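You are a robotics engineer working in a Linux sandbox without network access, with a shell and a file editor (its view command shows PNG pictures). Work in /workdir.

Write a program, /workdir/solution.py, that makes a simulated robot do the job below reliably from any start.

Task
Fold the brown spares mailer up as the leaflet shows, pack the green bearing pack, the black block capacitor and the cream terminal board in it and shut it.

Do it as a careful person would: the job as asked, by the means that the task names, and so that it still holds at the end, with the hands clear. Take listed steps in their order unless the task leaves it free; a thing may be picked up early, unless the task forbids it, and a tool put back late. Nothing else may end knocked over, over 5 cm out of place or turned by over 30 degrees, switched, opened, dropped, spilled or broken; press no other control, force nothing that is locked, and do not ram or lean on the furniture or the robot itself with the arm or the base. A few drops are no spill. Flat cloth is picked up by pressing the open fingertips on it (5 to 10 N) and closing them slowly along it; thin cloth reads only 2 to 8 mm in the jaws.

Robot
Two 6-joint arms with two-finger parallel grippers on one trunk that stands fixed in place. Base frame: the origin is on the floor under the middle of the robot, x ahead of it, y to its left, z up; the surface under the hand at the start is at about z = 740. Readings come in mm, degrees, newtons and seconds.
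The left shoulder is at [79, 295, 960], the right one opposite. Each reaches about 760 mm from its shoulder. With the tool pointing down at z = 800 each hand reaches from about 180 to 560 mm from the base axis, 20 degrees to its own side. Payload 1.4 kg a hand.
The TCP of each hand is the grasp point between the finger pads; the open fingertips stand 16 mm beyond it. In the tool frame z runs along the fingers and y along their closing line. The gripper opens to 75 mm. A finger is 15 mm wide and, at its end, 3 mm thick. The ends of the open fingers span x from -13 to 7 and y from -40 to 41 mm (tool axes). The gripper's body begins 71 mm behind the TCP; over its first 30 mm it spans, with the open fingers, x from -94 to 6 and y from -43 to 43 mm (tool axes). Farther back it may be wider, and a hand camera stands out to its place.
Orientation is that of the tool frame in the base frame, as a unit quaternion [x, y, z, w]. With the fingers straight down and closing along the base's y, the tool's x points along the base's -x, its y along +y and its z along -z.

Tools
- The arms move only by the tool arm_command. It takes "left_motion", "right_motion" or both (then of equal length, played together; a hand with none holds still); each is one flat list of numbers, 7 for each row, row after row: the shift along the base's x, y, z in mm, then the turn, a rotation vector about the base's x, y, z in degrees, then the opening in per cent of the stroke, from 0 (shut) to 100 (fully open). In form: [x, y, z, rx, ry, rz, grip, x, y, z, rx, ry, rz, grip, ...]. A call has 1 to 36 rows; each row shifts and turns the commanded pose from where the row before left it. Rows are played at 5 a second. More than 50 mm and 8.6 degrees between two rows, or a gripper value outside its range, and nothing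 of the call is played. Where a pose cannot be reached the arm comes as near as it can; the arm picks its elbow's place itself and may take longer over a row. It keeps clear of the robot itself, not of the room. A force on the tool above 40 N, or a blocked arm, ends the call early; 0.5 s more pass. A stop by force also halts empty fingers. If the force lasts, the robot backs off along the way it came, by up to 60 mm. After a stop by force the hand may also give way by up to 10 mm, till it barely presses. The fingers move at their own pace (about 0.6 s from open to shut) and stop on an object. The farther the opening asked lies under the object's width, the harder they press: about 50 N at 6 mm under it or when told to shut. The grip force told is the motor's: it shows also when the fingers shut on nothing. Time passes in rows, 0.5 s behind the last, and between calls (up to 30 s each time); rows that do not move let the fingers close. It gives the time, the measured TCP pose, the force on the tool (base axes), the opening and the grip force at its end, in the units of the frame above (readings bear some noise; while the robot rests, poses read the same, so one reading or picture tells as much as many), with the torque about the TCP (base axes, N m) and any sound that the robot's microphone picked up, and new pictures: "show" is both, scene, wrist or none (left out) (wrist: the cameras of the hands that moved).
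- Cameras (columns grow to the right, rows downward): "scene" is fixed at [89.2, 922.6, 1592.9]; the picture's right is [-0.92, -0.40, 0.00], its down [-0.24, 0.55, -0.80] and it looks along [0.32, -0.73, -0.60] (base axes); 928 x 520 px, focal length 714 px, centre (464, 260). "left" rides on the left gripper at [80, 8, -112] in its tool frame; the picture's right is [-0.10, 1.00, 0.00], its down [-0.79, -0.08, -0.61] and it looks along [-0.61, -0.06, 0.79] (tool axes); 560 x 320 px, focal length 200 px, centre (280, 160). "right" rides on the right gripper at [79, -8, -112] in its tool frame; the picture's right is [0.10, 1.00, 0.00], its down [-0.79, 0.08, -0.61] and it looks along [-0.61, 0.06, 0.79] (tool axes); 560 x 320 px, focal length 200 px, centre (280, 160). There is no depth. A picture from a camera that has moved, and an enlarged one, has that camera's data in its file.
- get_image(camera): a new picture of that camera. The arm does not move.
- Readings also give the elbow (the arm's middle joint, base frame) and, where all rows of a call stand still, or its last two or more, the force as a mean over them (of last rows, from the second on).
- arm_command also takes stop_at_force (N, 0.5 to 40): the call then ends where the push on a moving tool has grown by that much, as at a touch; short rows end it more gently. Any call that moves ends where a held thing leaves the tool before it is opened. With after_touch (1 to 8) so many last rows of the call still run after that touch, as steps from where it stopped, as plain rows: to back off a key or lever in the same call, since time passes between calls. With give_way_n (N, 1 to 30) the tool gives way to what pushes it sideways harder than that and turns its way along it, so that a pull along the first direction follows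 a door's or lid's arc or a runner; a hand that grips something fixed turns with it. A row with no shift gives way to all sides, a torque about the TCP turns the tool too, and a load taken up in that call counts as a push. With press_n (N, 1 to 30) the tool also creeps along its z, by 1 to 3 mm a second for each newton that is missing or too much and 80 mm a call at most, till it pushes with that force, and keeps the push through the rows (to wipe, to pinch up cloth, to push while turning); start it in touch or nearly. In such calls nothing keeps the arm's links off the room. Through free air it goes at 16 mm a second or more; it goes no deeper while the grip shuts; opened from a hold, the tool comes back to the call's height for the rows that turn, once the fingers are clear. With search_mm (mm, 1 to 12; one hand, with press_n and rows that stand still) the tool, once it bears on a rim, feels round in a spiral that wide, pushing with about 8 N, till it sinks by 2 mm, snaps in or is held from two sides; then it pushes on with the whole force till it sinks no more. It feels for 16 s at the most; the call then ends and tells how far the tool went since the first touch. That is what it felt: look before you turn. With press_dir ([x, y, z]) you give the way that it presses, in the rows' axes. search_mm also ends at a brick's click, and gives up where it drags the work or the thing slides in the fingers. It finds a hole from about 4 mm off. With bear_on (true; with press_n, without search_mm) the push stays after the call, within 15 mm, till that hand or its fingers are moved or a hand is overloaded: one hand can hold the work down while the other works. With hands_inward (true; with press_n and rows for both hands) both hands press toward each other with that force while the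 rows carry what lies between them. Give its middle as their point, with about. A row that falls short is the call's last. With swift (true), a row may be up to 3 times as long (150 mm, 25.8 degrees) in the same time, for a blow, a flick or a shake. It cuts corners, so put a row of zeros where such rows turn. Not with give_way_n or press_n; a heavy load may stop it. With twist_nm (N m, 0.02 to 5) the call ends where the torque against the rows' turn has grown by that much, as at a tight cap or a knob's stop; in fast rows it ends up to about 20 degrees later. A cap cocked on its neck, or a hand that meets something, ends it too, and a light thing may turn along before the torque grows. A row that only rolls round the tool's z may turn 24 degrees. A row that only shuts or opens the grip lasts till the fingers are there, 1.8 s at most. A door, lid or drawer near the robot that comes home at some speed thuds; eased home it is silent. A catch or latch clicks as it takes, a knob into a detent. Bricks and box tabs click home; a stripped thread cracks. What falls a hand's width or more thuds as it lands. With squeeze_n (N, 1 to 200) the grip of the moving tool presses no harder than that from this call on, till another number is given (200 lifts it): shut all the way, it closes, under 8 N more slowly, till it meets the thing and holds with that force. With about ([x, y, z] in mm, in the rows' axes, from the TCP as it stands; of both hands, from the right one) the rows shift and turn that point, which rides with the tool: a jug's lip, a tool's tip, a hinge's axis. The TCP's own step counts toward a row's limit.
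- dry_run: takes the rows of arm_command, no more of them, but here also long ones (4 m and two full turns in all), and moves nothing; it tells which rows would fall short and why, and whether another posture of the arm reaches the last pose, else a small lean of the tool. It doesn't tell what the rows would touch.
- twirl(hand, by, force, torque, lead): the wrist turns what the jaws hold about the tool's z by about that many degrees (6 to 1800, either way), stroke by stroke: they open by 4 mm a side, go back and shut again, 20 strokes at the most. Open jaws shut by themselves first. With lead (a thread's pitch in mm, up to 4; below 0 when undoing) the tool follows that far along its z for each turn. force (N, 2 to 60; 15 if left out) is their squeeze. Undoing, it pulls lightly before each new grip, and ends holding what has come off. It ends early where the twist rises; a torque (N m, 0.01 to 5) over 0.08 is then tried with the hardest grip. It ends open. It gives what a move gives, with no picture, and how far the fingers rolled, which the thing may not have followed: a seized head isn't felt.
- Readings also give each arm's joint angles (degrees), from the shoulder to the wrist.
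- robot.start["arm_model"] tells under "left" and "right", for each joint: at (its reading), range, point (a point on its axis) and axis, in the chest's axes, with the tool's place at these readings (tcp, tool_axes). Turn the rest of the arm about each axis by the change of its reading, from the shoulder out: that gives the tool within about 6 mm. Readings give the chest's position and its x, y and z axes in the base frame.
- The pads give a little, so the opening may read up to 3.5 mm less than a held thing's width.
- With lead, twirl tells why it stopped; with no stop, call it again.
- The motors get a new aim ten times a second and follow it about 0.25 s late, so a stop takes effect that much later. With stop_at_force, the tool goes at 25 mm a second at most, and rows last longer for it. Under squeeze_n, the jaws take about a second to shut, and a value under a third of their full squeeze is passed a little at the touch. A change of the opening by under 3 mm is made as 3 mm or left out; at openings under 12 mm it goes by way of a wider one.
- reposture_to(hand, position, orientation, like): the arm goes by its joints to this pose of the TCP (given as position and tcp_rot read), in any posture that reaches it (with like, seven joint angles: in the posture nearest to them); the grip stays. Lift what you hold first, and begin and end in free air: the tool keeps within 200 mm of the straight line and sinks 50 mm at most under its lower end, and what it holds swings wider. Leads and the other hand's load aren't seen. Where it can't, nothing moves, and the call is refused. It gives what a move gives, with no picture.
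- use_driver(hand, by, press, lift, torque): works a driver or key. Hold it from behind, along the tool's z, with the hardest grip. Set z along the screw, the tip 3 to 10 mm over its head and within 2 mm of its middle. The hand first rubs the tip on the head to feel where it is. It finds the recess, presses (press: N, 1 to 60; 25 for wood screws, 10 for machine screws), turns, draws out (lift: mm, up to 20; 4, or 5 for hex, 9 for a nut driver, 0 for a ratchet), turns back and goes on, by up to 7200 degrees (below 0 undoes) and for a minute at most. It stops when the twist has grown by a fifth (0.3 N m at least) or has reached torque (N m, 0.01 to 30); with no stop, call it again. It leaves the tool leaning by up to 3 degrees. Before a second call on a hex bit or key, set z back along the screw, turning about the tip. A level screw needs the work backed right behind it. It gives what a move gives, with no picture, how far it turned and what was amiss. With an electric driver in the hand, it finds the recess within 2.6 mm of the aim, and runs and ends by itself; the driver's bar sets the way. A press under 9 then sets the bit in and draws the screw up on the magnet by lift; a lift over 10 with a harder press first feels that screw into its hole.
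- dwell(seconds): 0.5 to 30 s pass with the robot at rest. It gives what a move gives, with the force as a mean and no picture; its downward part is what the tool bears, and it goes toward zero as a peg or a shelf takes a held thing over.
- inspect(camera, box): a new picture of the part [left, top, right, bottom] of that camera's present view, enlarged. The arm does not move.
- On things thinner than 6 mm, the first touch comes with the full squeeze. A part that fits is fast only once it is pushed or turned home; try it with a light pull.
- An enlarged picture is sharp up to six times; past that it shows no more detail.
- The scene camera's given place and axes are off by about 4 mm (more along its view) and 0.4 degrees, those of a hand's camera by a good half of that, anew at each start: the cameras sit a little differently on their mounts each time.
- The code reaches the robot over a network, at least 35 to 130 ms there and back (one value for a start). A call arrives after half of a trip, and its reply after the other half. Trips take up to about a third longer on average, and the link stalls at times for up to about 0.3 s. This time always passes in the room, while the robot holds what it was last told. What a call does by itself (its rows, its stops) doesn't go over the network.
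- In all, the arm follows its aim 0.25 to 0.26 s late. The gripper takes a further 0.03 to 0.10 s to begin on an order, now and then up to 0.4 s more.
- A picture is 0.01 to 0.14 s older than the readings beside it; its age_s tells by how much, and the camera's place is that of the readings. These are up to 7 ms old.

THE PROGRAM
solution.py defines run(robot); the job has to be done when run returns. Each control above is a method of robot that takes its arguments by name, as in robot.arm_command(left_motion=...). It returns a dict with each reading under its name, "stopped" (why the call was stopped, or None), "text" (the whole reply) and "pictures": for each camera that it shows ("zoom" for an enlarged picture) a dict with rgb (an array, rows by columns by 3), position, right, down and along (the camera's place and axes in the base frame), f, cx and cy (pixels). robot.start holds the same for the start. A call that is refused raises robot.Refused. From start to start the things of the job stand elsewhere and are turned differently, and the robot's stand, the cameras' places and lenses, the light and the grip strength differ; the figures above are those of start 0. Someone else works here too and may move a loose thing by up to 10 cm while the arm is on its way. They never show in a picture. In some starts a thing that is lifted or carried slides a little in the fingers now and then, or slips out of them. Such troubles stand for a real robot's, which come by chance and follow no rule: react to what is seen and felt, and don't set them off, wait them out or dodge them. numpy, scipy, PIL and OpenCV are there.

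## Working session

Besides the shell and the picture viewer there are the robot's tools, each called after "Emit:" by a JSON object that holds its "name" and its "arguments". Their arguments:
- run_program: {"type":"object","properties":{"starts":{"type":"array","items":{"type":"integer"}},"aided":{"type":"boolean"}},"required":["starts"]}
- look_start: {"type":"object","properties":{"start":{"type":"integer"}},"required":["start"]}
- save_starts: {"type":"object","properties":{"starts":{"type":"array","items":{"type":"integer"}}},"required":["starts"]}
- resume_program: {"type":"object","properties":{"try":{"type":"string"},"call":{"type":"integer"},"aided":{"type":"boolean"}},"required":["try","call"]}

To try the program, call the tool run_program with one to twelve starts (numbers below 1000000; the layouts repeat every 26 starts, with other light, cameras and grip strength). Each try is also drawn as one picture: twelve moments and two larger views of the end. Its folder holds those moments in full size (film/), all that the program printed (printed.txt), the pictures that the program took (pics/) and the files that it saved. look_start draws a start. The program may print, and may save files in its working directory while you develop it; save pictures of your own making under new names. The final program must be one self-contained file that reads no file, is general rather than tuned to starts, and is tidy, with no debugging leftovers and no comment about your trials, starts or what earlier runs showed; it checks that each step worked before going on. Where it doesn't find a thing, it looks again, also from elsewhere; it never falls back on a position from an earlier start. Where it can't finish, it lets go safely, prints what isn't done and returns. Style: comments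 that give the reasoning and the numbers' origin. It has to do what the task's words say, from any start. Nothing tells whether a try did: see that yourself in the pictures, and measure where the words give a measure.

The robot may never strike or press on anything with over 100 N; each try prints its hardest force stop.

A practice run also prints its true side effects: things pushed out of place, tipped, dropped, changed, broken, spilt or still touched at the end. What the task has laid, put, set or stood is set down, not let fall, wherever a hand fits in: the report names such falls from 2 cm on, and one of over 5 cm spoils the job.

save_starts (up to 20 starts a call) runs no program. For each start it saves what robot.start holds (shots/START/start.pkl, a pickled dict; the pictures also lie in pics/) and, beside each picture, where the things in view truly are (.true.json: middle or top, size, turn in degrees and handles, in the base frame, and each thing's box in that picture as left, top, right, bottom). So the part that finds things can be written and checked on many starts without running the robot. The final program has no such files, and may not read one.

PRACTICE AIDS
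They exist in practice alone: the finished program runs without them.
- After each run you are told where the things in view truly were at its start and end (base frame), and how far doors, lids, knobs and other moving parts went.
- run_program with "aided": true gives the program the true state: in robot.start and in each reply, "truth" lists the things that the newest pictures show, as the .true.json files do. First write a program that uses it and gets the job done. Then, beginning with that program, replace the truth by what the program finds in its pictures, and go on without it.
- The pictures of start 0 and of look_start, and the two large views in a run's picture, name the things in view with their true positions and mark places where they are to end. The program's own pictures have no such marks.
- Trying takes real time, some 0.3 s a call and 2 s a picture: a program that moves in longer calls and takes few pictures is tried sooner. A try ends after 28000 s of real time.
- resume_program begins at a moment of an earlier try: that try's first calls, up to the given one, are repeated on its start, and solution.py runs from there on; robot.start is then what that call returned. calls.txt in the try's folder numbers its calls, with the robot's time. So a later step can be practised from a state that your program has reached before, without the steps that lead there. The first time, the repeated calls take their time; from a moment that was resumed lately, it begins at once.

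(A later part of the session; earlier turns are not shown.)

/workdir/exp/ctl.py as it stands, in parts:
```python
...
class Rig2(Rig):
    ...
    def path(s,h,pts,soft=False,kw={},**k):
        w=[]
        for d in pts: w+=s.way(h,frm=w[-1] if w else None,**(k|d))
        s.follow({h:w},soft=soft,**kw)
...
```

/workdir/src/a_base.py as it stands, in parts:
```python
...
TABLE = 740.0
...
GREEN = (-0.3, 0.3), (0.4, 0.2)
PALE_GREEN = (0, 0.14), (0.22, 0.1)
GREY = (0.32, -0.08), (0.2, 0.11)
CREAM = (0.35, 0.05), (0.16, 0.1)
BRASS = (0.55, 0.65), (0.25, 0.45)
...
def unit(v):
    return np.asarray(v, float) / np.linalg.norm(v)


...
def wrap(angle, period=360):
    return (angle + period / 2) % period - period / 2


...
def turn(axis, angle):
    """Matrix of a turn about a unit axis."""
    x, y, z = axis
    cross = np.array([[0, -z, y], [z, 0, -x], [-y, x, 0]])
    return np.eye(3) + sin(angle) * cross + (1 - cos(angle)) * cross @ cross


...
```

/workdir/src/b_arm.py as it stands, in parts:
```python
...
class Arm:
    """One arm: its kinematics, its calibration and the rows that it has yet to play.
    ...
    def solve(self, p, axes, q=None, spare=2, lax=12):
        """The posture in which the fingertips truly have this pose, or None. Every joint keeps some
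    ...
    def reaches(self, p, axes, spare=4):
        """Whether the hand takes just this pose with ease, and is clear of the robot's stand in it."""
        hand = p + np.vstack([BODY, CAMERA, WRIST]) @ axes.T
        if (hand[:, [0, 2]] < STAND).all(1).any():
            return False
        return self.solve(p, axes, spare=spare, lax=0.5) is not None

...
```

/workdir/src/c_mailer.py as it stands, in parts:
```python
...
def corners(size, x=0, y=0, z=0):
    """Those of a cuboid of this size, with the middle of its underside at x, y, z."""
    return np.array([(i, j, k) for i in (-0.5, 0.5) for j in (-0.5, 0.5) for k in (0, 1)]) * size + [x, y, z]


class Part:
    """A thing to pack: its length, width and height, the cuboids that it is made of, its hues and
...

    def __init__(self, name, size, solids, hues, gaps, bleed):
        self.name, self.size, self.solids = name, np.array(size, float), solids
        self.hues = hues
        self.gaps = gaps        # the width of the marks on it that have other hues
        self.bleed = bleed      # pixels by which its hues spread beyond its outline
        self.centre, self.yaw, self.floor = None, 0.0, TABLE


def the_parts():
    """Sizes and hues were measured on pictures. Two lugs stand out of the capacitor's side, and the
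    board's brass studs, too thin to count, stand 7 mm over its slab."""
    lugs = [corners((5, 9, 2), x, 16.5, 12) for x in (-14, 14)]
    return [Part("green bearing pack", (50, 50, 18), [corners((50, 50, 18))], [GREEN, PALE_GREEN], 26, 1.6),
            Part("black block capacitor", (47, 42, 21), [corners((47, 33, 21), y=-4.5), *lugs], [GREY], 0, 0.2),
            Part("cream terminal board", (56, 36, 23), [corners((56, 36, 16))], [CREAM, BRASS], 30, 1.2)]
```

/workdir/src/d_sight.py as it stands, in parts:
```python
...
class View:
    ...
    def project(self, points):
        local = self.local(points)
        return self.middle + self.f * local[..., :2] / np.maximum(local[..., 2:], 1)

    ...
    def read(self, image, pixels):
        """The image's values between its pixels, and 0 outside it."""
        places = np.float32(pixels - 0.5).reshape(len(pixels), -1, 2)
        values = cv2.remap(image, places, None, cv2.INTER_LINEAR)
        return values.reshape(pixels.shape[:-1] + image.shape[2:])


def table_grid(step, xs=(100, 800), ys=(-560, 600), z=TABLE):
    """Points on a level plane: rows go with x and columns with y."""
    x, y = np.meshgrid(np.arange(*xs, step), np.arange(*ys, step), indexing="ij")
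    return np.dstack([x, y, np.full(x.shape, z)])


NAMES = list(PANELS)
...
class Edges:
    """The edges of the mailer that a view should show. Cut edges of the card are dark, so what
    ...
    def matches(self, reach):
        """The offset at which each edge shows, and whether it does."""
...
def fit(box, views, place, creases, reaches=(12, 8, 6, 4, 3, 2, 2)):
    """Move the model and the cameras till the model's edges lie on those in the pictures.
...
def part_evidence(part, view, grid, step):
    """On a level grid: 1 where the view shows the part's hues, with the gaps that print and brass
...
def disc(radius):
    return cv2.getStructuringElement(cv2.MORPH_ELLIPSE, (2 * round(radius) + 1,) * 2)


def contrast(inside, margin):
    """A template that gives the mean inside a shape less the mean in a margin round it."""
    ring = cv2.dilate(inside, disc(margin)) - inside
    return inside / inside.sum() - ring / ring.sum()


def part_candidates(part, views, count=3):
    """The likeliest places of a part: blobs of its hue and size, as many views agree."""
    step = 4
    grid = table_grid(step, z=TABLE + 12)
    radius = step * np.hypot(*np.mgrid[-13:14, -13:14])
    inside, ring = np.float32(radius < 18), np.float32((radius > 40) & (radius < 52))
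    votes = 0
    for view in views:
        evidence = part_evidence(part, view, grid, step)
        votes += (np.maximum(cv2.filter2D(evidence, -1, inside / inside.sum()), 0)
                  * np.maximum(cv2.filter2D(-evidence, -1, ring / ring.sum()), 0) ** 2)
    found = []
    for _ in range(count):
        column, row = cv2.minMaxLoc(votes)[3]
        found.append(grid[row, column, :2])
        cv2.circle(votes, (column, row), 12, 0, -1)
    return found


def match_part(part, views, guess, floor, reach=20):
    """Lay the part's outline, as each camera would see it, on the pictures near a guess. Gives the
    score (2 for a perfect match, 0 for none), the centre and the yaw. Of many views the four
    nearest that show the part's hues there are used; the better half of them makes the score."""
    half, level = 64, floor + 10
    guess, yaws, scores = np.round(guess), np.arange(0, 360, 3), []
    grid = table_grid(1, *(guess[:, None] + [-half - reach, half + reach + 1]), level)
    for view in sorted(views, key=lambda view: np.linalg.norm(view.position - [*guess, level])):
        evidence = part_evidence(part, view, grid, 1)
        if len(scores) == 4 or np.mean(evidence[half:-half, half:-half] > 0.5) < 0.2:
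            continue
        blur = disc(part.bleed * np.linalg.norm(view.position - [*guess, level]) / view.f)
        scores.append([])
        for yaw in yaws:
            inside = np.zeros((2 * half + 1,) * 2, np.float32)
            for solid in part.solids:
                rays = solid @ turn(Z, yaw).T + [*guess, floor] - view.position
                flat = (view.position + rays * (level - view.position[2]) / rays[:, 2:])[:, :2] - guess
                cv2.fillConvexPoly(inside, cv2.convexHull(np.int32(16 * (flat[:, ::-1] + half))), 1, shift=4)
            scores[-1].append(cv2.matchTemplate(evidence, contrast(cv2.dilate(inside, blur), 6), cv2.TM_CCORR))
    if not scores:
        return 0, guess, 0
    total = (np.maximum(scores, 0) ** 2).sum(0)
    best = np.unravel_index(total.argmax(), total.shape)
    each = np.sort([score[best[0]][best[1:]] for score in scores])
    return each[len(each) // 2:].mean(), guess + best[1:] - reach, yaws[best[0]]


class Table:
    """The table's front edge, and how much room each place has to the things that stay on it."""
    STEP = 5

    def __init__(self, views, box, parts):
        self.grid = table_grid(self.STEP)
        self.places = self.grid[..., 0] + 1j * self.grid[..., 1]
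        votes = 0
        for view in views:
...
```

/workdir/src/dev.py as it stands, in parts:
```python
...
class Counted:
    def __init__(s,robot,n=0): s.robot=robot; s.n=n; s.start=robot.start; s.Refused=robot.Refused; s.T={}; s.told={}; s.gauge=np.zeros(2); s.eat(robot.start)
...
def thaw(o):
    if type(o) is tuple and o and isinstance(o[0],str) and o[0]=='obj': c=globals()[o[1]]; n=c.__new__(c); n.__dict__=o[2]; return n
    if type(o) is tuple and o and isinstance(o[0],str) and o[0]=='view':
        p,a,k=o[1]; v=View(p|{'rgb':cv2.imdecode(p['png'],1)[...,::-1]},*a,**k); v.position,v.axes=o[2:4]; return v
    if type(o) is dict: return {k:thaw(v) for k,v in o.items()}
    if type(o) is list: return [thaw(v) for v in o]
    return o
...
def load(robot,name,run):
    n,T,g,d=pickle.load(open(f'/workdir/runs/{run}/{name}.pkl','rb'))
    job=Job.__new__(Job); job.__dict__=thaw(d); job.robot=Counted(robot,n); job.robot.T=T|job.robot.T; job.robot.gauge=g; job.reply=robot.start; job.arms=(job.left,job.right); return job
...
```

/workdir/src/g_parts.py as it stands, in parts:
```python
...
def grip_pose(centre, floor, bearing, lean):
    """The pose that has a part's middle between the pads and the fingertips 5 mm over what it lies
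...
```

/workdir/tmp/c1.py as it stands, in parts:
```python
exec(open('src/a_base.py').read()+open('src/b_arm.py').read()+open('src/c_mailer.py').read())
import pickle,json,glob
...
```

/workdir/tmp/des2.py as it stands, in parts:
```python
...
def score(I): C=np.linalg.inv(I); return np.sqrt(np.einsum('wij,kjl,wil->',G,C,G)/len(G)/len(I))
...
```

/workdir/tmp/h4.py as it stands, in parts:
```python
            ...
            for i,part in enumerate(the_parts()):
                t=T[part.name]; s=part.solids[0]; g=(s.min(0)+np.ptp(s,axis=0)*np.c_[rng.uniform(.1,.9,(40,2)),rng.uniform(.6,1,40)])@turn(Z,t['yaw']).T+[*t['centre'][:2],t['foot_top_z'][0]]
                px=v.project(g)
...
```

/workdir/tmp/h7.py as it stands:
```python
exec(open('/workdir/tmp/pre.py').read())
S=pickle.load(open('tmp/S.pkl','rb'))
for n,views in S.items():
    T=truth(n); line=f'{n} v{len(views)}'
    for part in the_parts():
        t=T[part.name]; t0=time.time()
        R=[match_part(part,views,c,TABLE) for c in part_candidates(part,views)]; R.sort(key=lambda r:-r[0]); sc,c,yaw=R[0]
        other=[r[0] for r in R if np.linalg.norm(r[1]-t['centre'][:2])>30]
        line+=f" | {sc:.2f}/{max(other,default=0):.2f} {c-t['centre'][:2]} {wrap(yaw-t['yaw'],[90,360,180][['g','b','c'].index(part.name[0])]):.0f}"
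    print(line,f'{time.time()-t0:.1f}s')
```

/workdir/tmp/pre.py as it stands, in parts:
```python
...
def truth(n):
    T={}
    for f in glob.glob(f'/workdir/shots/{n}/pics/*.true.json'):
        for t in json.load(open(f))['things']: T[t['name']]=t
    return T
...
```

View /workdir/tmp/m.png

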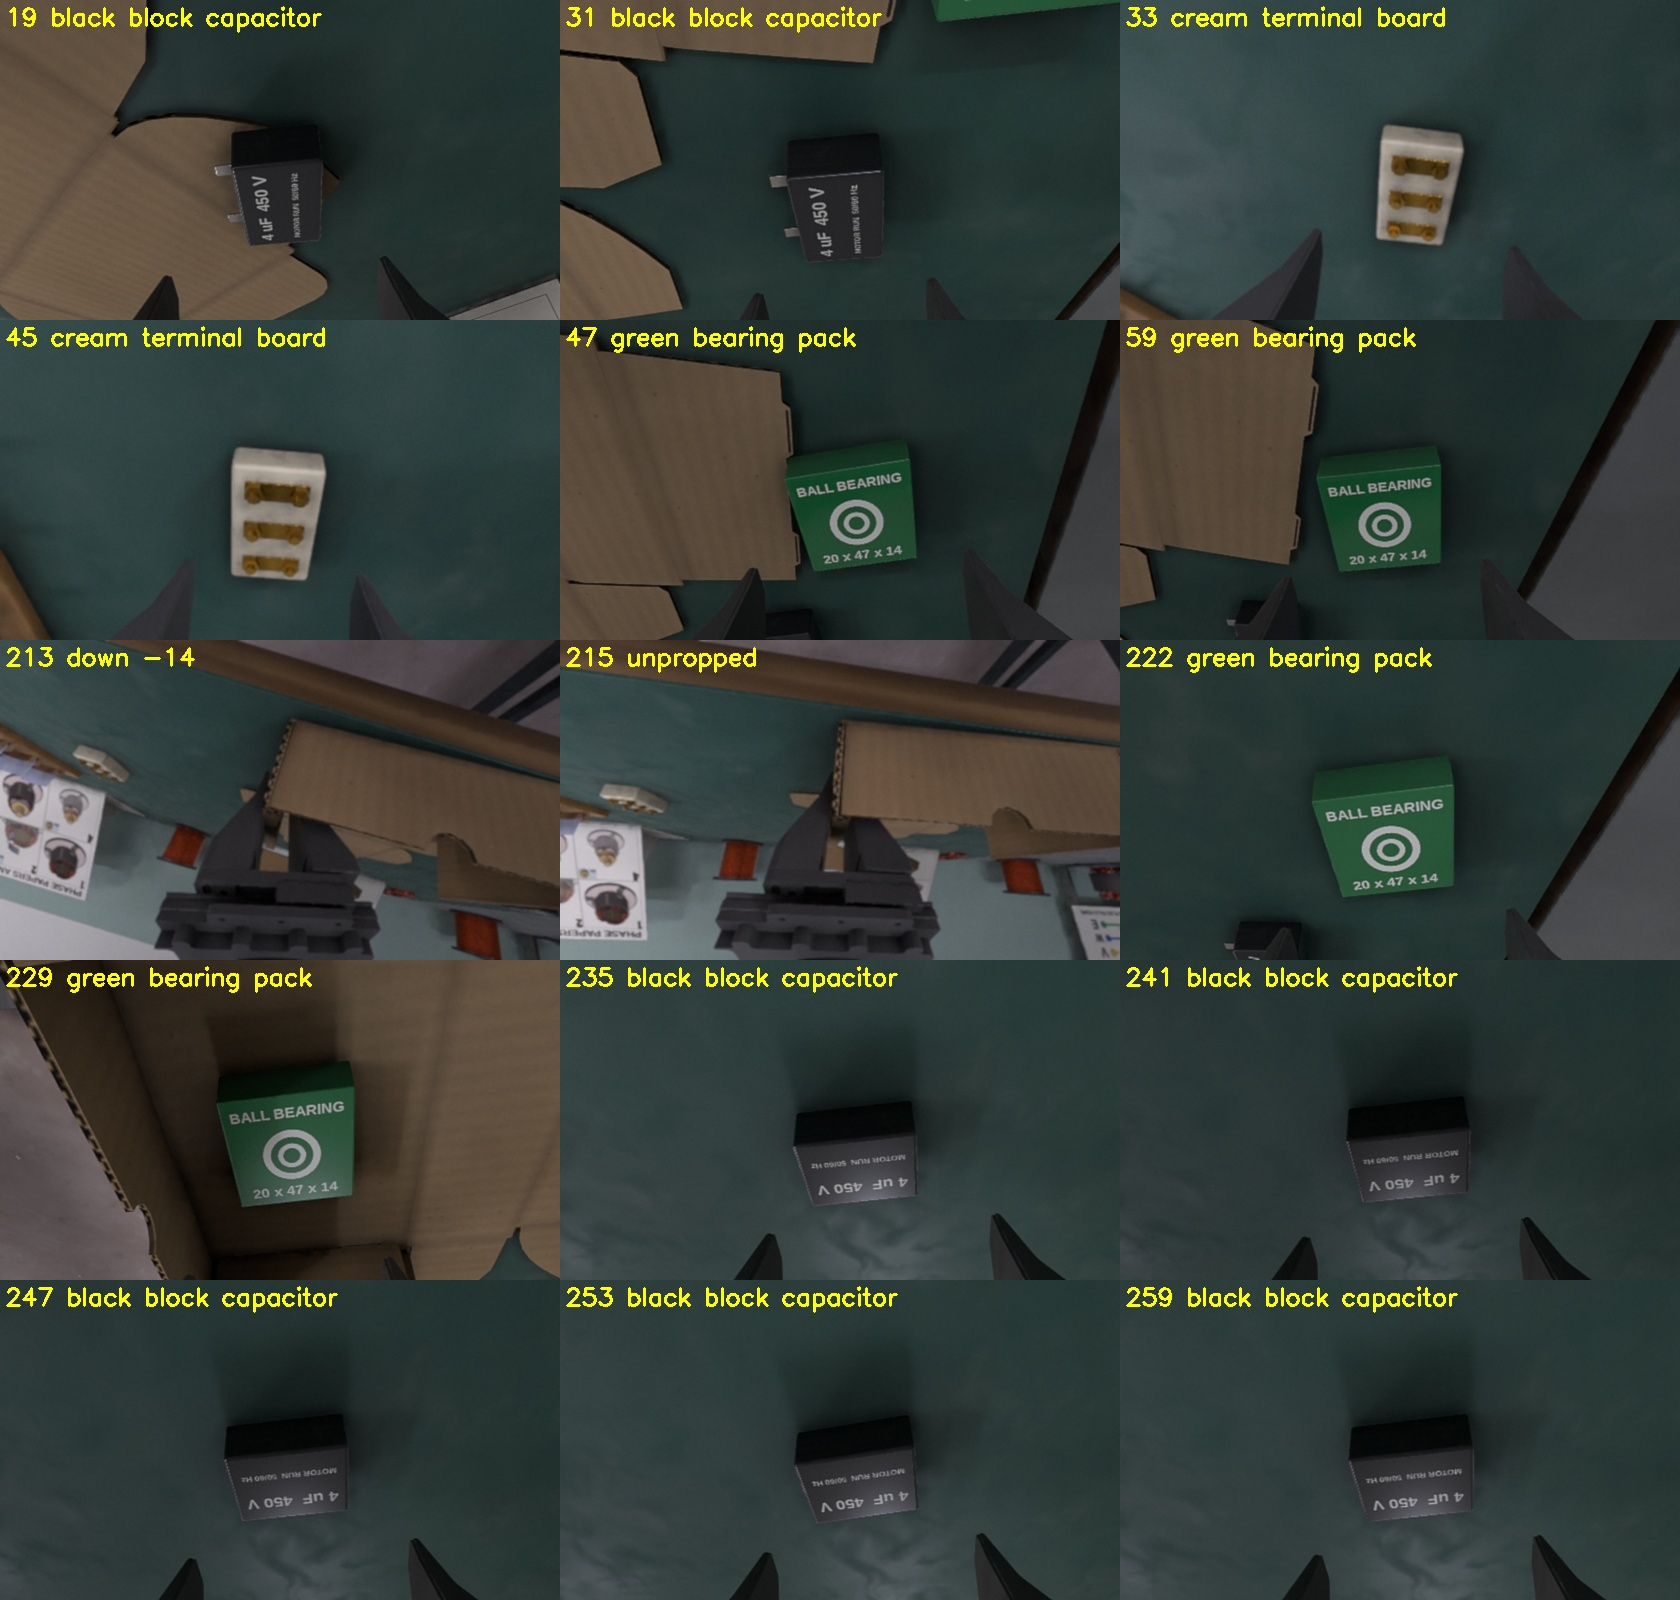

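```bash
cd /workdir; python3 - <<'E'
p='src/d_sight.py'; s=open(p).read()
old=s[s.index("def match_part("):s.index("class Table:")]
new='''def slopes(image):
    """An image's steepest slope in any channel, as a complex number with its direction doubled, so
    that a step up and a step down along the same line are alike."""
    slope = np.atleast_3d(cv2.Sobel(image, -1, 1, 0) + 1j * cv2.Sobel(image, -1, 0, 1)) / 8
    slope = (slope ** 2).sum(2)
    return slope / np.sqrt(np.abs(slope) + 1e-9)


def part_template(part, view, place, yaw, level, half=56):
    """What the part would give at that place, on a level grid: its hues and the lines round its
    silhouette and its top."""
    inside, top = np.zeros((2, 2 * half + 1, 2 * half + 1), np.float32)
    for solid in part.solids:
        rays = solid @ turn(Z, yaw).T + place - view.position
        flat = (view.position + rays * (level - view.position[2]) / rays[:, 2:] - place)[:, 1::-1] + half
        cv2.fillConvexPoly(inside, cv2.convexHull(np.int32(16 * flat)), 1, shift=4)
        cv2.fillConvexPoly(top, cv2.convexHull(np.int32(16 * flat[1::2])), 1, shift=4)
    lines = slopes(cv2.GaussianBlur(np.dstack([inside, top]), (0, 0), 1))
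    lines /= np.abs(lines).sum()
    inside = cv2.dilate(inside, disc(part.bleed * np.linalg.norm(view.position - place) / view.f))
    ring = cv2.dilate(inside, disc(6)) - inside
    return np.float32(np.dstack([(inside / inside.sum() - ring / ring.sum()) / 2, lines.real, lines.imag]))


def match_part(part, views, guess, floor, reach=20, half=56):
    """Lay the part, as each camera would see it, on the pictures near a guess. Gives the score (up
    to 1 for its hues and 1 for its edges), the centre and the yaw. Of many views the four nearest
    that show the part's hues there are used; the better half of them makes the score."""
    place, level = np.r_[np.round(guess), floor], floor + 10
    yaws, scores = np.arange(0, part.period, 3), []
    grid = table_grid(1, *(place[:2, None] + [-half - reach, half + reach + 1]), level)
    for view in sorted(views, key=lambda view: np.linalg.norm(view.position - place)):
        evidence = part_evidence(part, view, grid, 1)
        if len(scores) == 4 or np.mean(evidence[half:-half, half:-half] > 0.5) < 0.2:
            continue
        pixels = view.project(grid)
        lines = slopes(np.dstack([np.log(view.read(view.light, pixels) + 4), view.read(view.hue, pixels)]))
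        # A step by a fifth counts fully; it is spread over 3 mm, or over 3 pixels where these are larger.
        full = 0.2 / 3 / max(1, np.linalg.norm(view.position - place) / view.f)
        lines /= np.maximum(np.abs(lines), full)
        seen = np.float32(np.dstack([evidence, lines.real, lines.imag]))
        scores.append([cv2.matchTemplate(seen, part_template(part, view, place, yaw, level), cv2.TM_CCORR)
                       for yaw in yaws])
    if not scores:
        return 0, guess, 0
    total = (np.maximum(scores, 0) ** 2).sum(0)
    best = np.unravel_index(total.argmax(), total.shape)
    each = np.sort([score[best[0]][best[1:]] for score in scores])
    return each[len(each) // 2:].mean(), place[:2] + best[1:] - reach, yaws[best[0]]


'''
s=s.replace(old,new)
old=s[s.index("def contrast("):s.index("def part_candidates(")]
s=s.replace(old,'')
open(p,'w').write(s)
p='src/c_mailer.py'; s=open(p).read()
s=s.replace('''def __init__(self, name, size, solids, hues, gaps, bleed):
        self.name, self.size, self.solids = name, np.array(size, float), solids
''','''def __init__(self, name, size, solids, period, hues, gaps, bleed):
        self.name, self.size, self.solids = name, np.array(size, float), solids
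        self.period = period    # the turn after which it looks the same
''')
old=s[s.index('    return [Part("green'):]
s=s.replace(old,'''    return [Part("green bearing pack", (50, 50, 18), [corners((50, 50, 18))], 90,
                 [GREEN, PALE_GREEN], 26, 1.6),
            Part("black block capacitor", (47, 42, 21), [corners((47, 33, 21), y=-4.5), *lugs], 360,
                 [GREY], 0, 0.2),
            Part("cream terminal board", (56, 36, 23), [corners((56, 36, 16))], 180,
                 [CREAM, BRASS], 30, 1.2)]
''')
open(p,'w').write(s)
E
cat > tmp/rec.py <<'E'
import glob,pickle,json,time,sys,copy,os
exec(''.join(open(f).read() for f in sorted(glob.glob('/workdir/src/[a-z]_*.py')))+open('/workdir/src/dev.py').read())
print=builtins.print
np.set_printoptions(precision=1,suppress=True,linewidth=220)
def rec(f): return thaw(pickle.load(open(f,'rb')))
def draw(box,view,reach=2,k=1,gain=.8):
    rgb=cv2.imdecode(view.args[0]['png'],1)
    im=cv2.resize(np.uint8(255*(rgb*(.5+.5*view.shown[...,None])/255)**gain),None,fx=k,fy=k); e=Edges(box,view)
    if len(e.points):
        px=max(1.5,reach*np.median(e.scale)); o,f=e.matches(px)
        for p,ok,fr in zip(e.pixels,f&(abs(o)<.6*px),e.free): cv2.circle(im,tuple(int(v) for v in p*k),1+(im.shape[1]>800),((0,255,0) if fr else (255,255,0)) if ok else ((0,0,255) if fr else (255,0,255)),-1)
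    return im
def sheet(ims,cols,w=None,out='/workdir/tmp/m.png'):
    w=w or 1860//cols; ims=[cv2.resize(i,(w,w*9//16),interpolation=cv2.INTER_AREA) for i in ims]; ims+=[ims[0]*0]*(-len(ims)%cols)
    cv2.imwrite(out,np.vstack([np.hstack(ims[i:i+cols]) for i in range(0,len(ims),cols)]))
E
cat > tmp/p1.py <<'E'
exec(open('/workdir/tmp/rec.py').read())
for f in sorted(glob.glob(sys.argv[1])):
    r=rec(f)
    if not r['views']: continue
    part=the_parts()['gbc'.index(os.path.basename(f)[4])]; t=r['T'][part.name]; t0=time.time(); c0=t['centre'][:2]+r['gauge']
    R=sorted([match_part(part,r['views'],g,t['foot_top_z'][0]) for g in r['guesses']],key=lambda m:-m[0]); sc,c,yaw=R[0]
    print(f[5:],len(r['views']),f"{sc:.2f}/{max([m[0] for m in R if np.linalg.norm(m[1]-c0)>30],default=0):.2f}",c-c0,f"{wrap(yaw-t['yaw'],part.period):.0f} {time.time()-t0:.1f}s")
E
(OMP_NUM_THREADS=1 timeout 500 python3 tmp/p1.py 'runs/054*/spot*.pkl' > tmp/o1.txt 2>&1 &) ; sed -i "s/wrap(yaw-t\['yaw'\],\[90,360,180\]\[\['g','b','c'\].index(part.name\[0\])\])/wrap(yaw-t['yaw'],part.period)/" tmp/h7.py; OMP_NUM_THREADS=1 timeout 500 python3 tmp/h7.py; cat tmp/o1.txt
```

```text
0 v3 | 1.77/0.00 [ 0. -1.] 0 | 1.56/0.98 [-1.  0.] 2 | 1.82/0.88 [ 0. -1.] -1 3.0s
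1 v3 | 1.79/0.00 [1. 0.] 1 | 1.15/0.70 [0. 0.] -2 | 1.83/0.48 [-1.  0.] -1 3.3s
2 v3 | 1.78/0.00 [2. 1.] 1 | 1.22/0.88 [-1.  8.] 179 | 1.61/0.67 [1. 0.] -1 2.4s
3 v2 | 1.82/0.00 [2. 2.] -1 | 1.54/0.96 [0. 8.] 178 | 1.83/0.70 [-2.  2.] 0 2.4s
4 v3 | 1.77/0.00 [2. 0.] -2 | 1.55/0.81 [1. 0.] 1 | 1.68/0.61 [1. 0.] 1 2.3s
5 v3 | 1.69/0.00 [2. 0.] -1 | 1.35/0.73 [1. 0.] 1 | 1.66/0.76 [ 1. -1.] 0 4.0s
6 v3 | 1.68/0.00 [-1. -2.] 2 | 1.54/0.70 [-2. -1.] -1 | 1.55/0.66 [ 4. -2.] 2 3.4s
7 v3 | 1.82/0.00 [-1.  0.] 1 | 1.68/0.74 [ 0. -1.] 1 | 1.51/0.65 [1. 0.] -1 2.4s
8 v3 | 1.79/0.00 [-2.  0.] 0 | 1.44/1.02 [-1.  1.] -1 | 1.31/0.91 [3. 1.] 1 4.4s
9 v3 | 1.78/0.32 [2. 0.] -2 | 1.46/0.79 [ 2. -1.] -3 | 1.50/0.65 [1. 0.] 1 2.2s
10 v3 | 1.74/0.00 [ 1. -1.] -1 | 1.49/0.85 [ 1. -1.] -1 | 1.39/0.72 [ 1. -1.] 3 2.8s
11 v3 | 1.72/0.00 [0. 0.] -1 | 1.23/0.95 [8. 3.] 177 | 1.58/0.96 [ 1. -2.] 1 2.3s
12 v3 | 1.79/0.00 [ 0. -1.] 2 | 1.33/0.56 [-2. -1.] -3 | 1.74/0.72 [ 2. -1.] 1 3.9s
13 v3 | 1.44/0.42 [3. 1.] 1 | 1.49/0.66 [3. 0.] 0 | 1.71/0.53 [-2.  1.] -2 2.5s
14 v3 | 1.77/0.00 [ 2. -3.] 0 | 1.49/0.97 [5. 6.] -180 | 1.47/0.68 [-2. -2.] 0 1.8s
15 v3 | 1.69/0.00 [2. 1.] -1 | 1.41/0.92 [-1.  1.] 1 | 1.35/1.02 [2. 0.] 0 3.0s
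16 v3 | 1.64/0.00 [0. 0.] -1 | 1.50/0.84 [-2.  0.] -1 | 1.48/0.50 [ 3. -1.] -1 1.7s
17 v3 | 1.63/0.00 [ 2. -1.] -1 | 0.80/0.80 [ -51. -282.] -88 | 1.78/0.72 [2. 1.] 0 1.7s
18 v3 | 1.75/0.00 [-1.  2.] 1 | 1.63/0.95 [0. 3.] -1 | 1.80/0.77 [1. 2.] -1 1.7s
19 v3 | 1.59/0.65 [2. 0.] 2 | 1.05/0.75 [ 0. -2.] 2 | 1.81/0.69 [-1.  1.] 0 1.7s
20 v3 | 1.85/0.00 [0. 0.] 1 | 1.52/0.71 [ 0. -1.] -1 | 1.84/0.69 [1. 1.] 0 1.7s
21 v3 | 1.76/0.00 [ 0. -1.] -1 | 1.52/1.00 [ 1. -2.] -1 | 1.67/0.65 [-1. -1.] 1 2.4s
22 v3 | 1.65/0.00 [1. 1.] 1 | 1.44/0.67 [-2. -1.] 1 | 1.54/0.68 [ 2. -1.] 0 2.4s
23 v3 | 1.78/0.00 [1. 0.] 0 | 1.13/0.67 [ 1. -2.] -3 | 1.81/1.08 [0. 0.] -2 1.7s
24 v3 | 1.77/0.00 [-1.  0.] 0 | 1.52/0.91 [-2.  0.] 0 | 1.70/0.74 [3. 0.] 1 2.2s
25 v3 | 1.77/0.00 [1. 0.] 0 | 1.53/0.86 [ 2. -1.] 0 | 1.79/0.66 [1. 0.] -1 2.1s
054_start11/spotb019.pkl 1 1.49/0.00 [-3.   2.7] 0 1.2s
054_start11/spotb031.pkl 1 1.59/0.00 [-1.   0.7] 0 1.0s
054_start11/spotb235.pkl 1 1.06/0.00 [ 0.  -1.3] 0 1.0s
054_start11/spotb239.pkl 3 1.26/0.85 [-1.  -1.3] 0 6.0s
054_start11/spotb241.pkl 1 1.14/0.00 [ 0.  -1.3] 0 1.0s
054_start11/spotb245.pkl 3 1.31/0.70 [-1.  -1.3] 0 7.0s
054_start11/spotb247.pkl 1 1.14/0.00 [ 0.  -0.3] 0 1.0s
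054_start11/spotb251.pkl 3 1.29/0.74 [-1.  -1.3] 0 6.7s
054_start11/spotb253.pkl 1 1.11/0.00 [ 0.  -0.3] 0 0.9s
054_start11/spotb257.pkl 3 1.26/0.74 [-1.  -0.3] 0 7.0s
054_start11/spotb259.pkl 1 1.10/0.00 [ 0.  -0.3] 0 0.9s
054_start11/spotb263.pkl 3 1.31/0.71 [-1.  -1.3] 0 7.7s
054_start11/spotc033.pkl 1 1.83/0.00 [2.  1.7] 1 0.5s
054_start11/spotc045.pkl 1 1.86/0.00 [5.  2.7] -1 0.5s
054_start11/spotg047.pkl 1 1.80/0.00 [ 0.  -0.3] -1 0.2s
054_start11/spotg059.pkl 1 1.79/0.00 [1.  0.7] -1 0.2s
054_start11/spotg222.pkl 1 1.84/0.00 [0.  0.7] -1 0.2s
054_start11/spotg229.pkl 1 1.52/0.00 [1.  0.7] 0 0.2s
054_start3/spotb041.pkl 1 1.56/0.00 [ 1.2 -0.8] 1 0.7s
054_start3/spotb050.pkl 1 1.54/0.00 [ 8.2 -1.8] -1 0.7s
054_start3/spotg019.pkl 1 0.00/0.00 [-40.8 -47.8] 41 0.0s
054_start3/spotg023.pkl 3 1.01/0.00 [ 1.2 -1.8] 2 1.1s
054_start3/spotg027.pkl 6 1.36/0.38 [ 1.2 -1.8] 2 1.7s
054_start3/spotg029.pkl 1 1.73/0.00 [-0.8 -0.8] -1 0.2s
054_start3/spotg039.pkl 1 1.82/0.00 [ 3.2 -1.8] 1 0.2s
054_start5/spotc031.pkl 1 1.78/0.00 [ 1.6 -0.2] 0 0.4s
054_start5/spotc040.pkl 1 1.77/0.00 [ 2.6 -0.2] 1 0.3s
054_start5/spotg042.pkl 1 1.76/0.00 [ 0.6 -2.2] -1 0.2s
054_start5/spotg054.pkl 1 1.77/0.00 [ 2.6 -0.2] 0 0.2s
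```

```bash
cd /workdir; cat > tmp/r3.py <<'E'
exec(open('/workdir/tmp/pre.py').read())
st=pickle.load(open('shots/18/start.pkl','rb')); a=Arm(st,'left'); print(a.low,a.high,a.points)
a.offset=np.array([-0.1,0.8,-0.6,-5.2,0.6,-2.6]); a.shift=np.array([-24.3,-10.1,4.1]); a.tilt=np.array([.7,-1.1])
c=np.array([694,99.]); out=unit(c-a.points[0][:2]); rad=np.degrees(np.arctan2(*out[::-1]))
for lean in(40,45,50):
    for off in(0,15,34):
        r=[]
        for dz in(0,50):
            for d in range(30,-80,-2):
                p,ax=grip_pose(c+d*out,TABLE,rad+180+off,lean)
                if a.reaches(p+dz*Z,ax): break
            r.append((d,a.solve(p+dz*Z,ax).round()))
        print(lean,off,r)
for n in range(26):
    T=truth(n); print(n,[int(min(np.linalg.norm(np.array(T[p.name]['centre'][:2])-[60,s*300]) for s in(1,-1))) for p in the_parts()],end='; ')
E
OMP_NUM_THREADS=1 timeout 500 python3 tmp/r3.py
```

```text
[-147.  -87.    3.  -87.    3. -117.] [172. 117. 174.  87. 177. 117.] [[  60.   300.   919.1]
 [  77.5  309.7  960. ]
 [ 102.3  323.6 1222.5]
 [ 320.   445.1 1260.1]
 [ 354.8  464.6 1186.2]
 [ 320.2  445.7 1150.8]]
40 0 [(-24, array([16., 82., 28., 35., 88.,  2.])), (-28, array([16., 75., 29., 40., 87.,  2.]))]
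40 15 [(-28, array([18., 81., 29., 36., 99., 15.])), (-32, array([18., 75., 30., 41., 98., 15.]))]
40 34 [(-46, array([ 21.,  80.,  29.,  41., 111.,  33.])), (-48, array([ 21.,  75.,  28.,  47., 111.,  33.]))]
45 0 [(-6, array([16., 83., 29., 28., 88.,  2.])), (-8, array([16., 77., 28., 34., 87.,  2.]))]
45 15 [(-10, array([ 18.,  83.,  28.,  30., 100.,  15.])), (-12, array([ 18.,  77.,  28.,  35., 100.,  15.]))]
45 34 [(-30, array([ 21.,  82.,  29.,  36., 114.,  32.])), (-32, array([ 21.,  77.,  28.,  42., 114.,  32.]))]
50 0 [(10, array([16., 83., 30., 21., 88.,  2.])), (10, array([16., 78., 29., 27., 87.,  2.]))]
50 15 [(6, array([ 19.,  84.,  29.,  23., 101.,  14.])), (6, array([ 19.,  79.,  28.,  29., 101.,  14.]))]
50 34 [(-16, array([ 22.,  83.,  30.,  29., 117.,  30.])), (-16, array([ 22.,  78.,  28.,  35., 117.,  30.]))]
0 [475, 393, 278]; 1 [330, 496, 309]; 2 [370, 466, 348]; 3 [257, 367, 296]; 4 [378, 459, 570]; 5 [505, 450, 449]; 6 [404, 503, 475]; 7 [318, 453, 365]; 8 [475, 547, 430]; 9 [304, 444, 222]; 10 [358, 325, 457]; 11 [422, 568, 468]; 12 [494, 597, 373]; 13 [428, 333, 415]; 14 [494, 396, 485]; 15 [329, 446, 296]; 16 [485, 537, 433]; 17 [387, 400, 346]; 18 [464, 665, 357]; 19 [246, 465, 266]; 20 [315, 200, 290]; 21 [267, 412, 452]; 22 [330, 219, 458]; 23 [222, 429, 472]; 24 [419, 568, 499]; 25 [307, 307, 382]; 
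```

```bash
cd /workdir; cat > tmp/l0.py <<'E'
exec(open('/workdir/tmp/rec.py').read())
ims=[]
for f in sys.argv[1:]:
    r=rec(f); b=r['true']; fit(b,r['views'],(5,2),dict.fromkeys(NAMES[1:],4.)); ims+=[draw(b,v) for v in r['views']]
sheet(ims,3)
E
OMP_NUM_THREADS=1 python3 tmp/l0.py runs/054_start11/look{084,141,163,232}.pkl 2>&1 | tail -3 || ls runs/054_start11/look*; ls runs/054_start11/look*
```

```text
    r=rec(f); b=r['true']; fit(b,r['views'],(5,2),dict.fromkeys(NAMES[1:],4.)); ims+=[draw(b,v) for v in r['views']]
  File "<string>", line 5, in rec
FileNotFoundError: [Errno 2] No such file or directory: 'runs/054_start11/look084.pkl'
runs/054_start11/look085.pkl
runs/054_start11/look097.pkl
runs/054_start11/look108.pkl
runs/054_start11/look121.pkl
runs/054_start11/look142.pkl
runs/054_start11/look164.pkl
runs/054_start11/look193.pkl
runs/054_start11/look220.pkl
runs/054_start11/look233.pkl
```

```bash
cd /workdir; OMP_NUM_THREADS=1 python3 tmp/l0.py runs/054_start11/look{097,121,164,233}.pkl 2>&1 | tail -3
```

```text
(no output)
```

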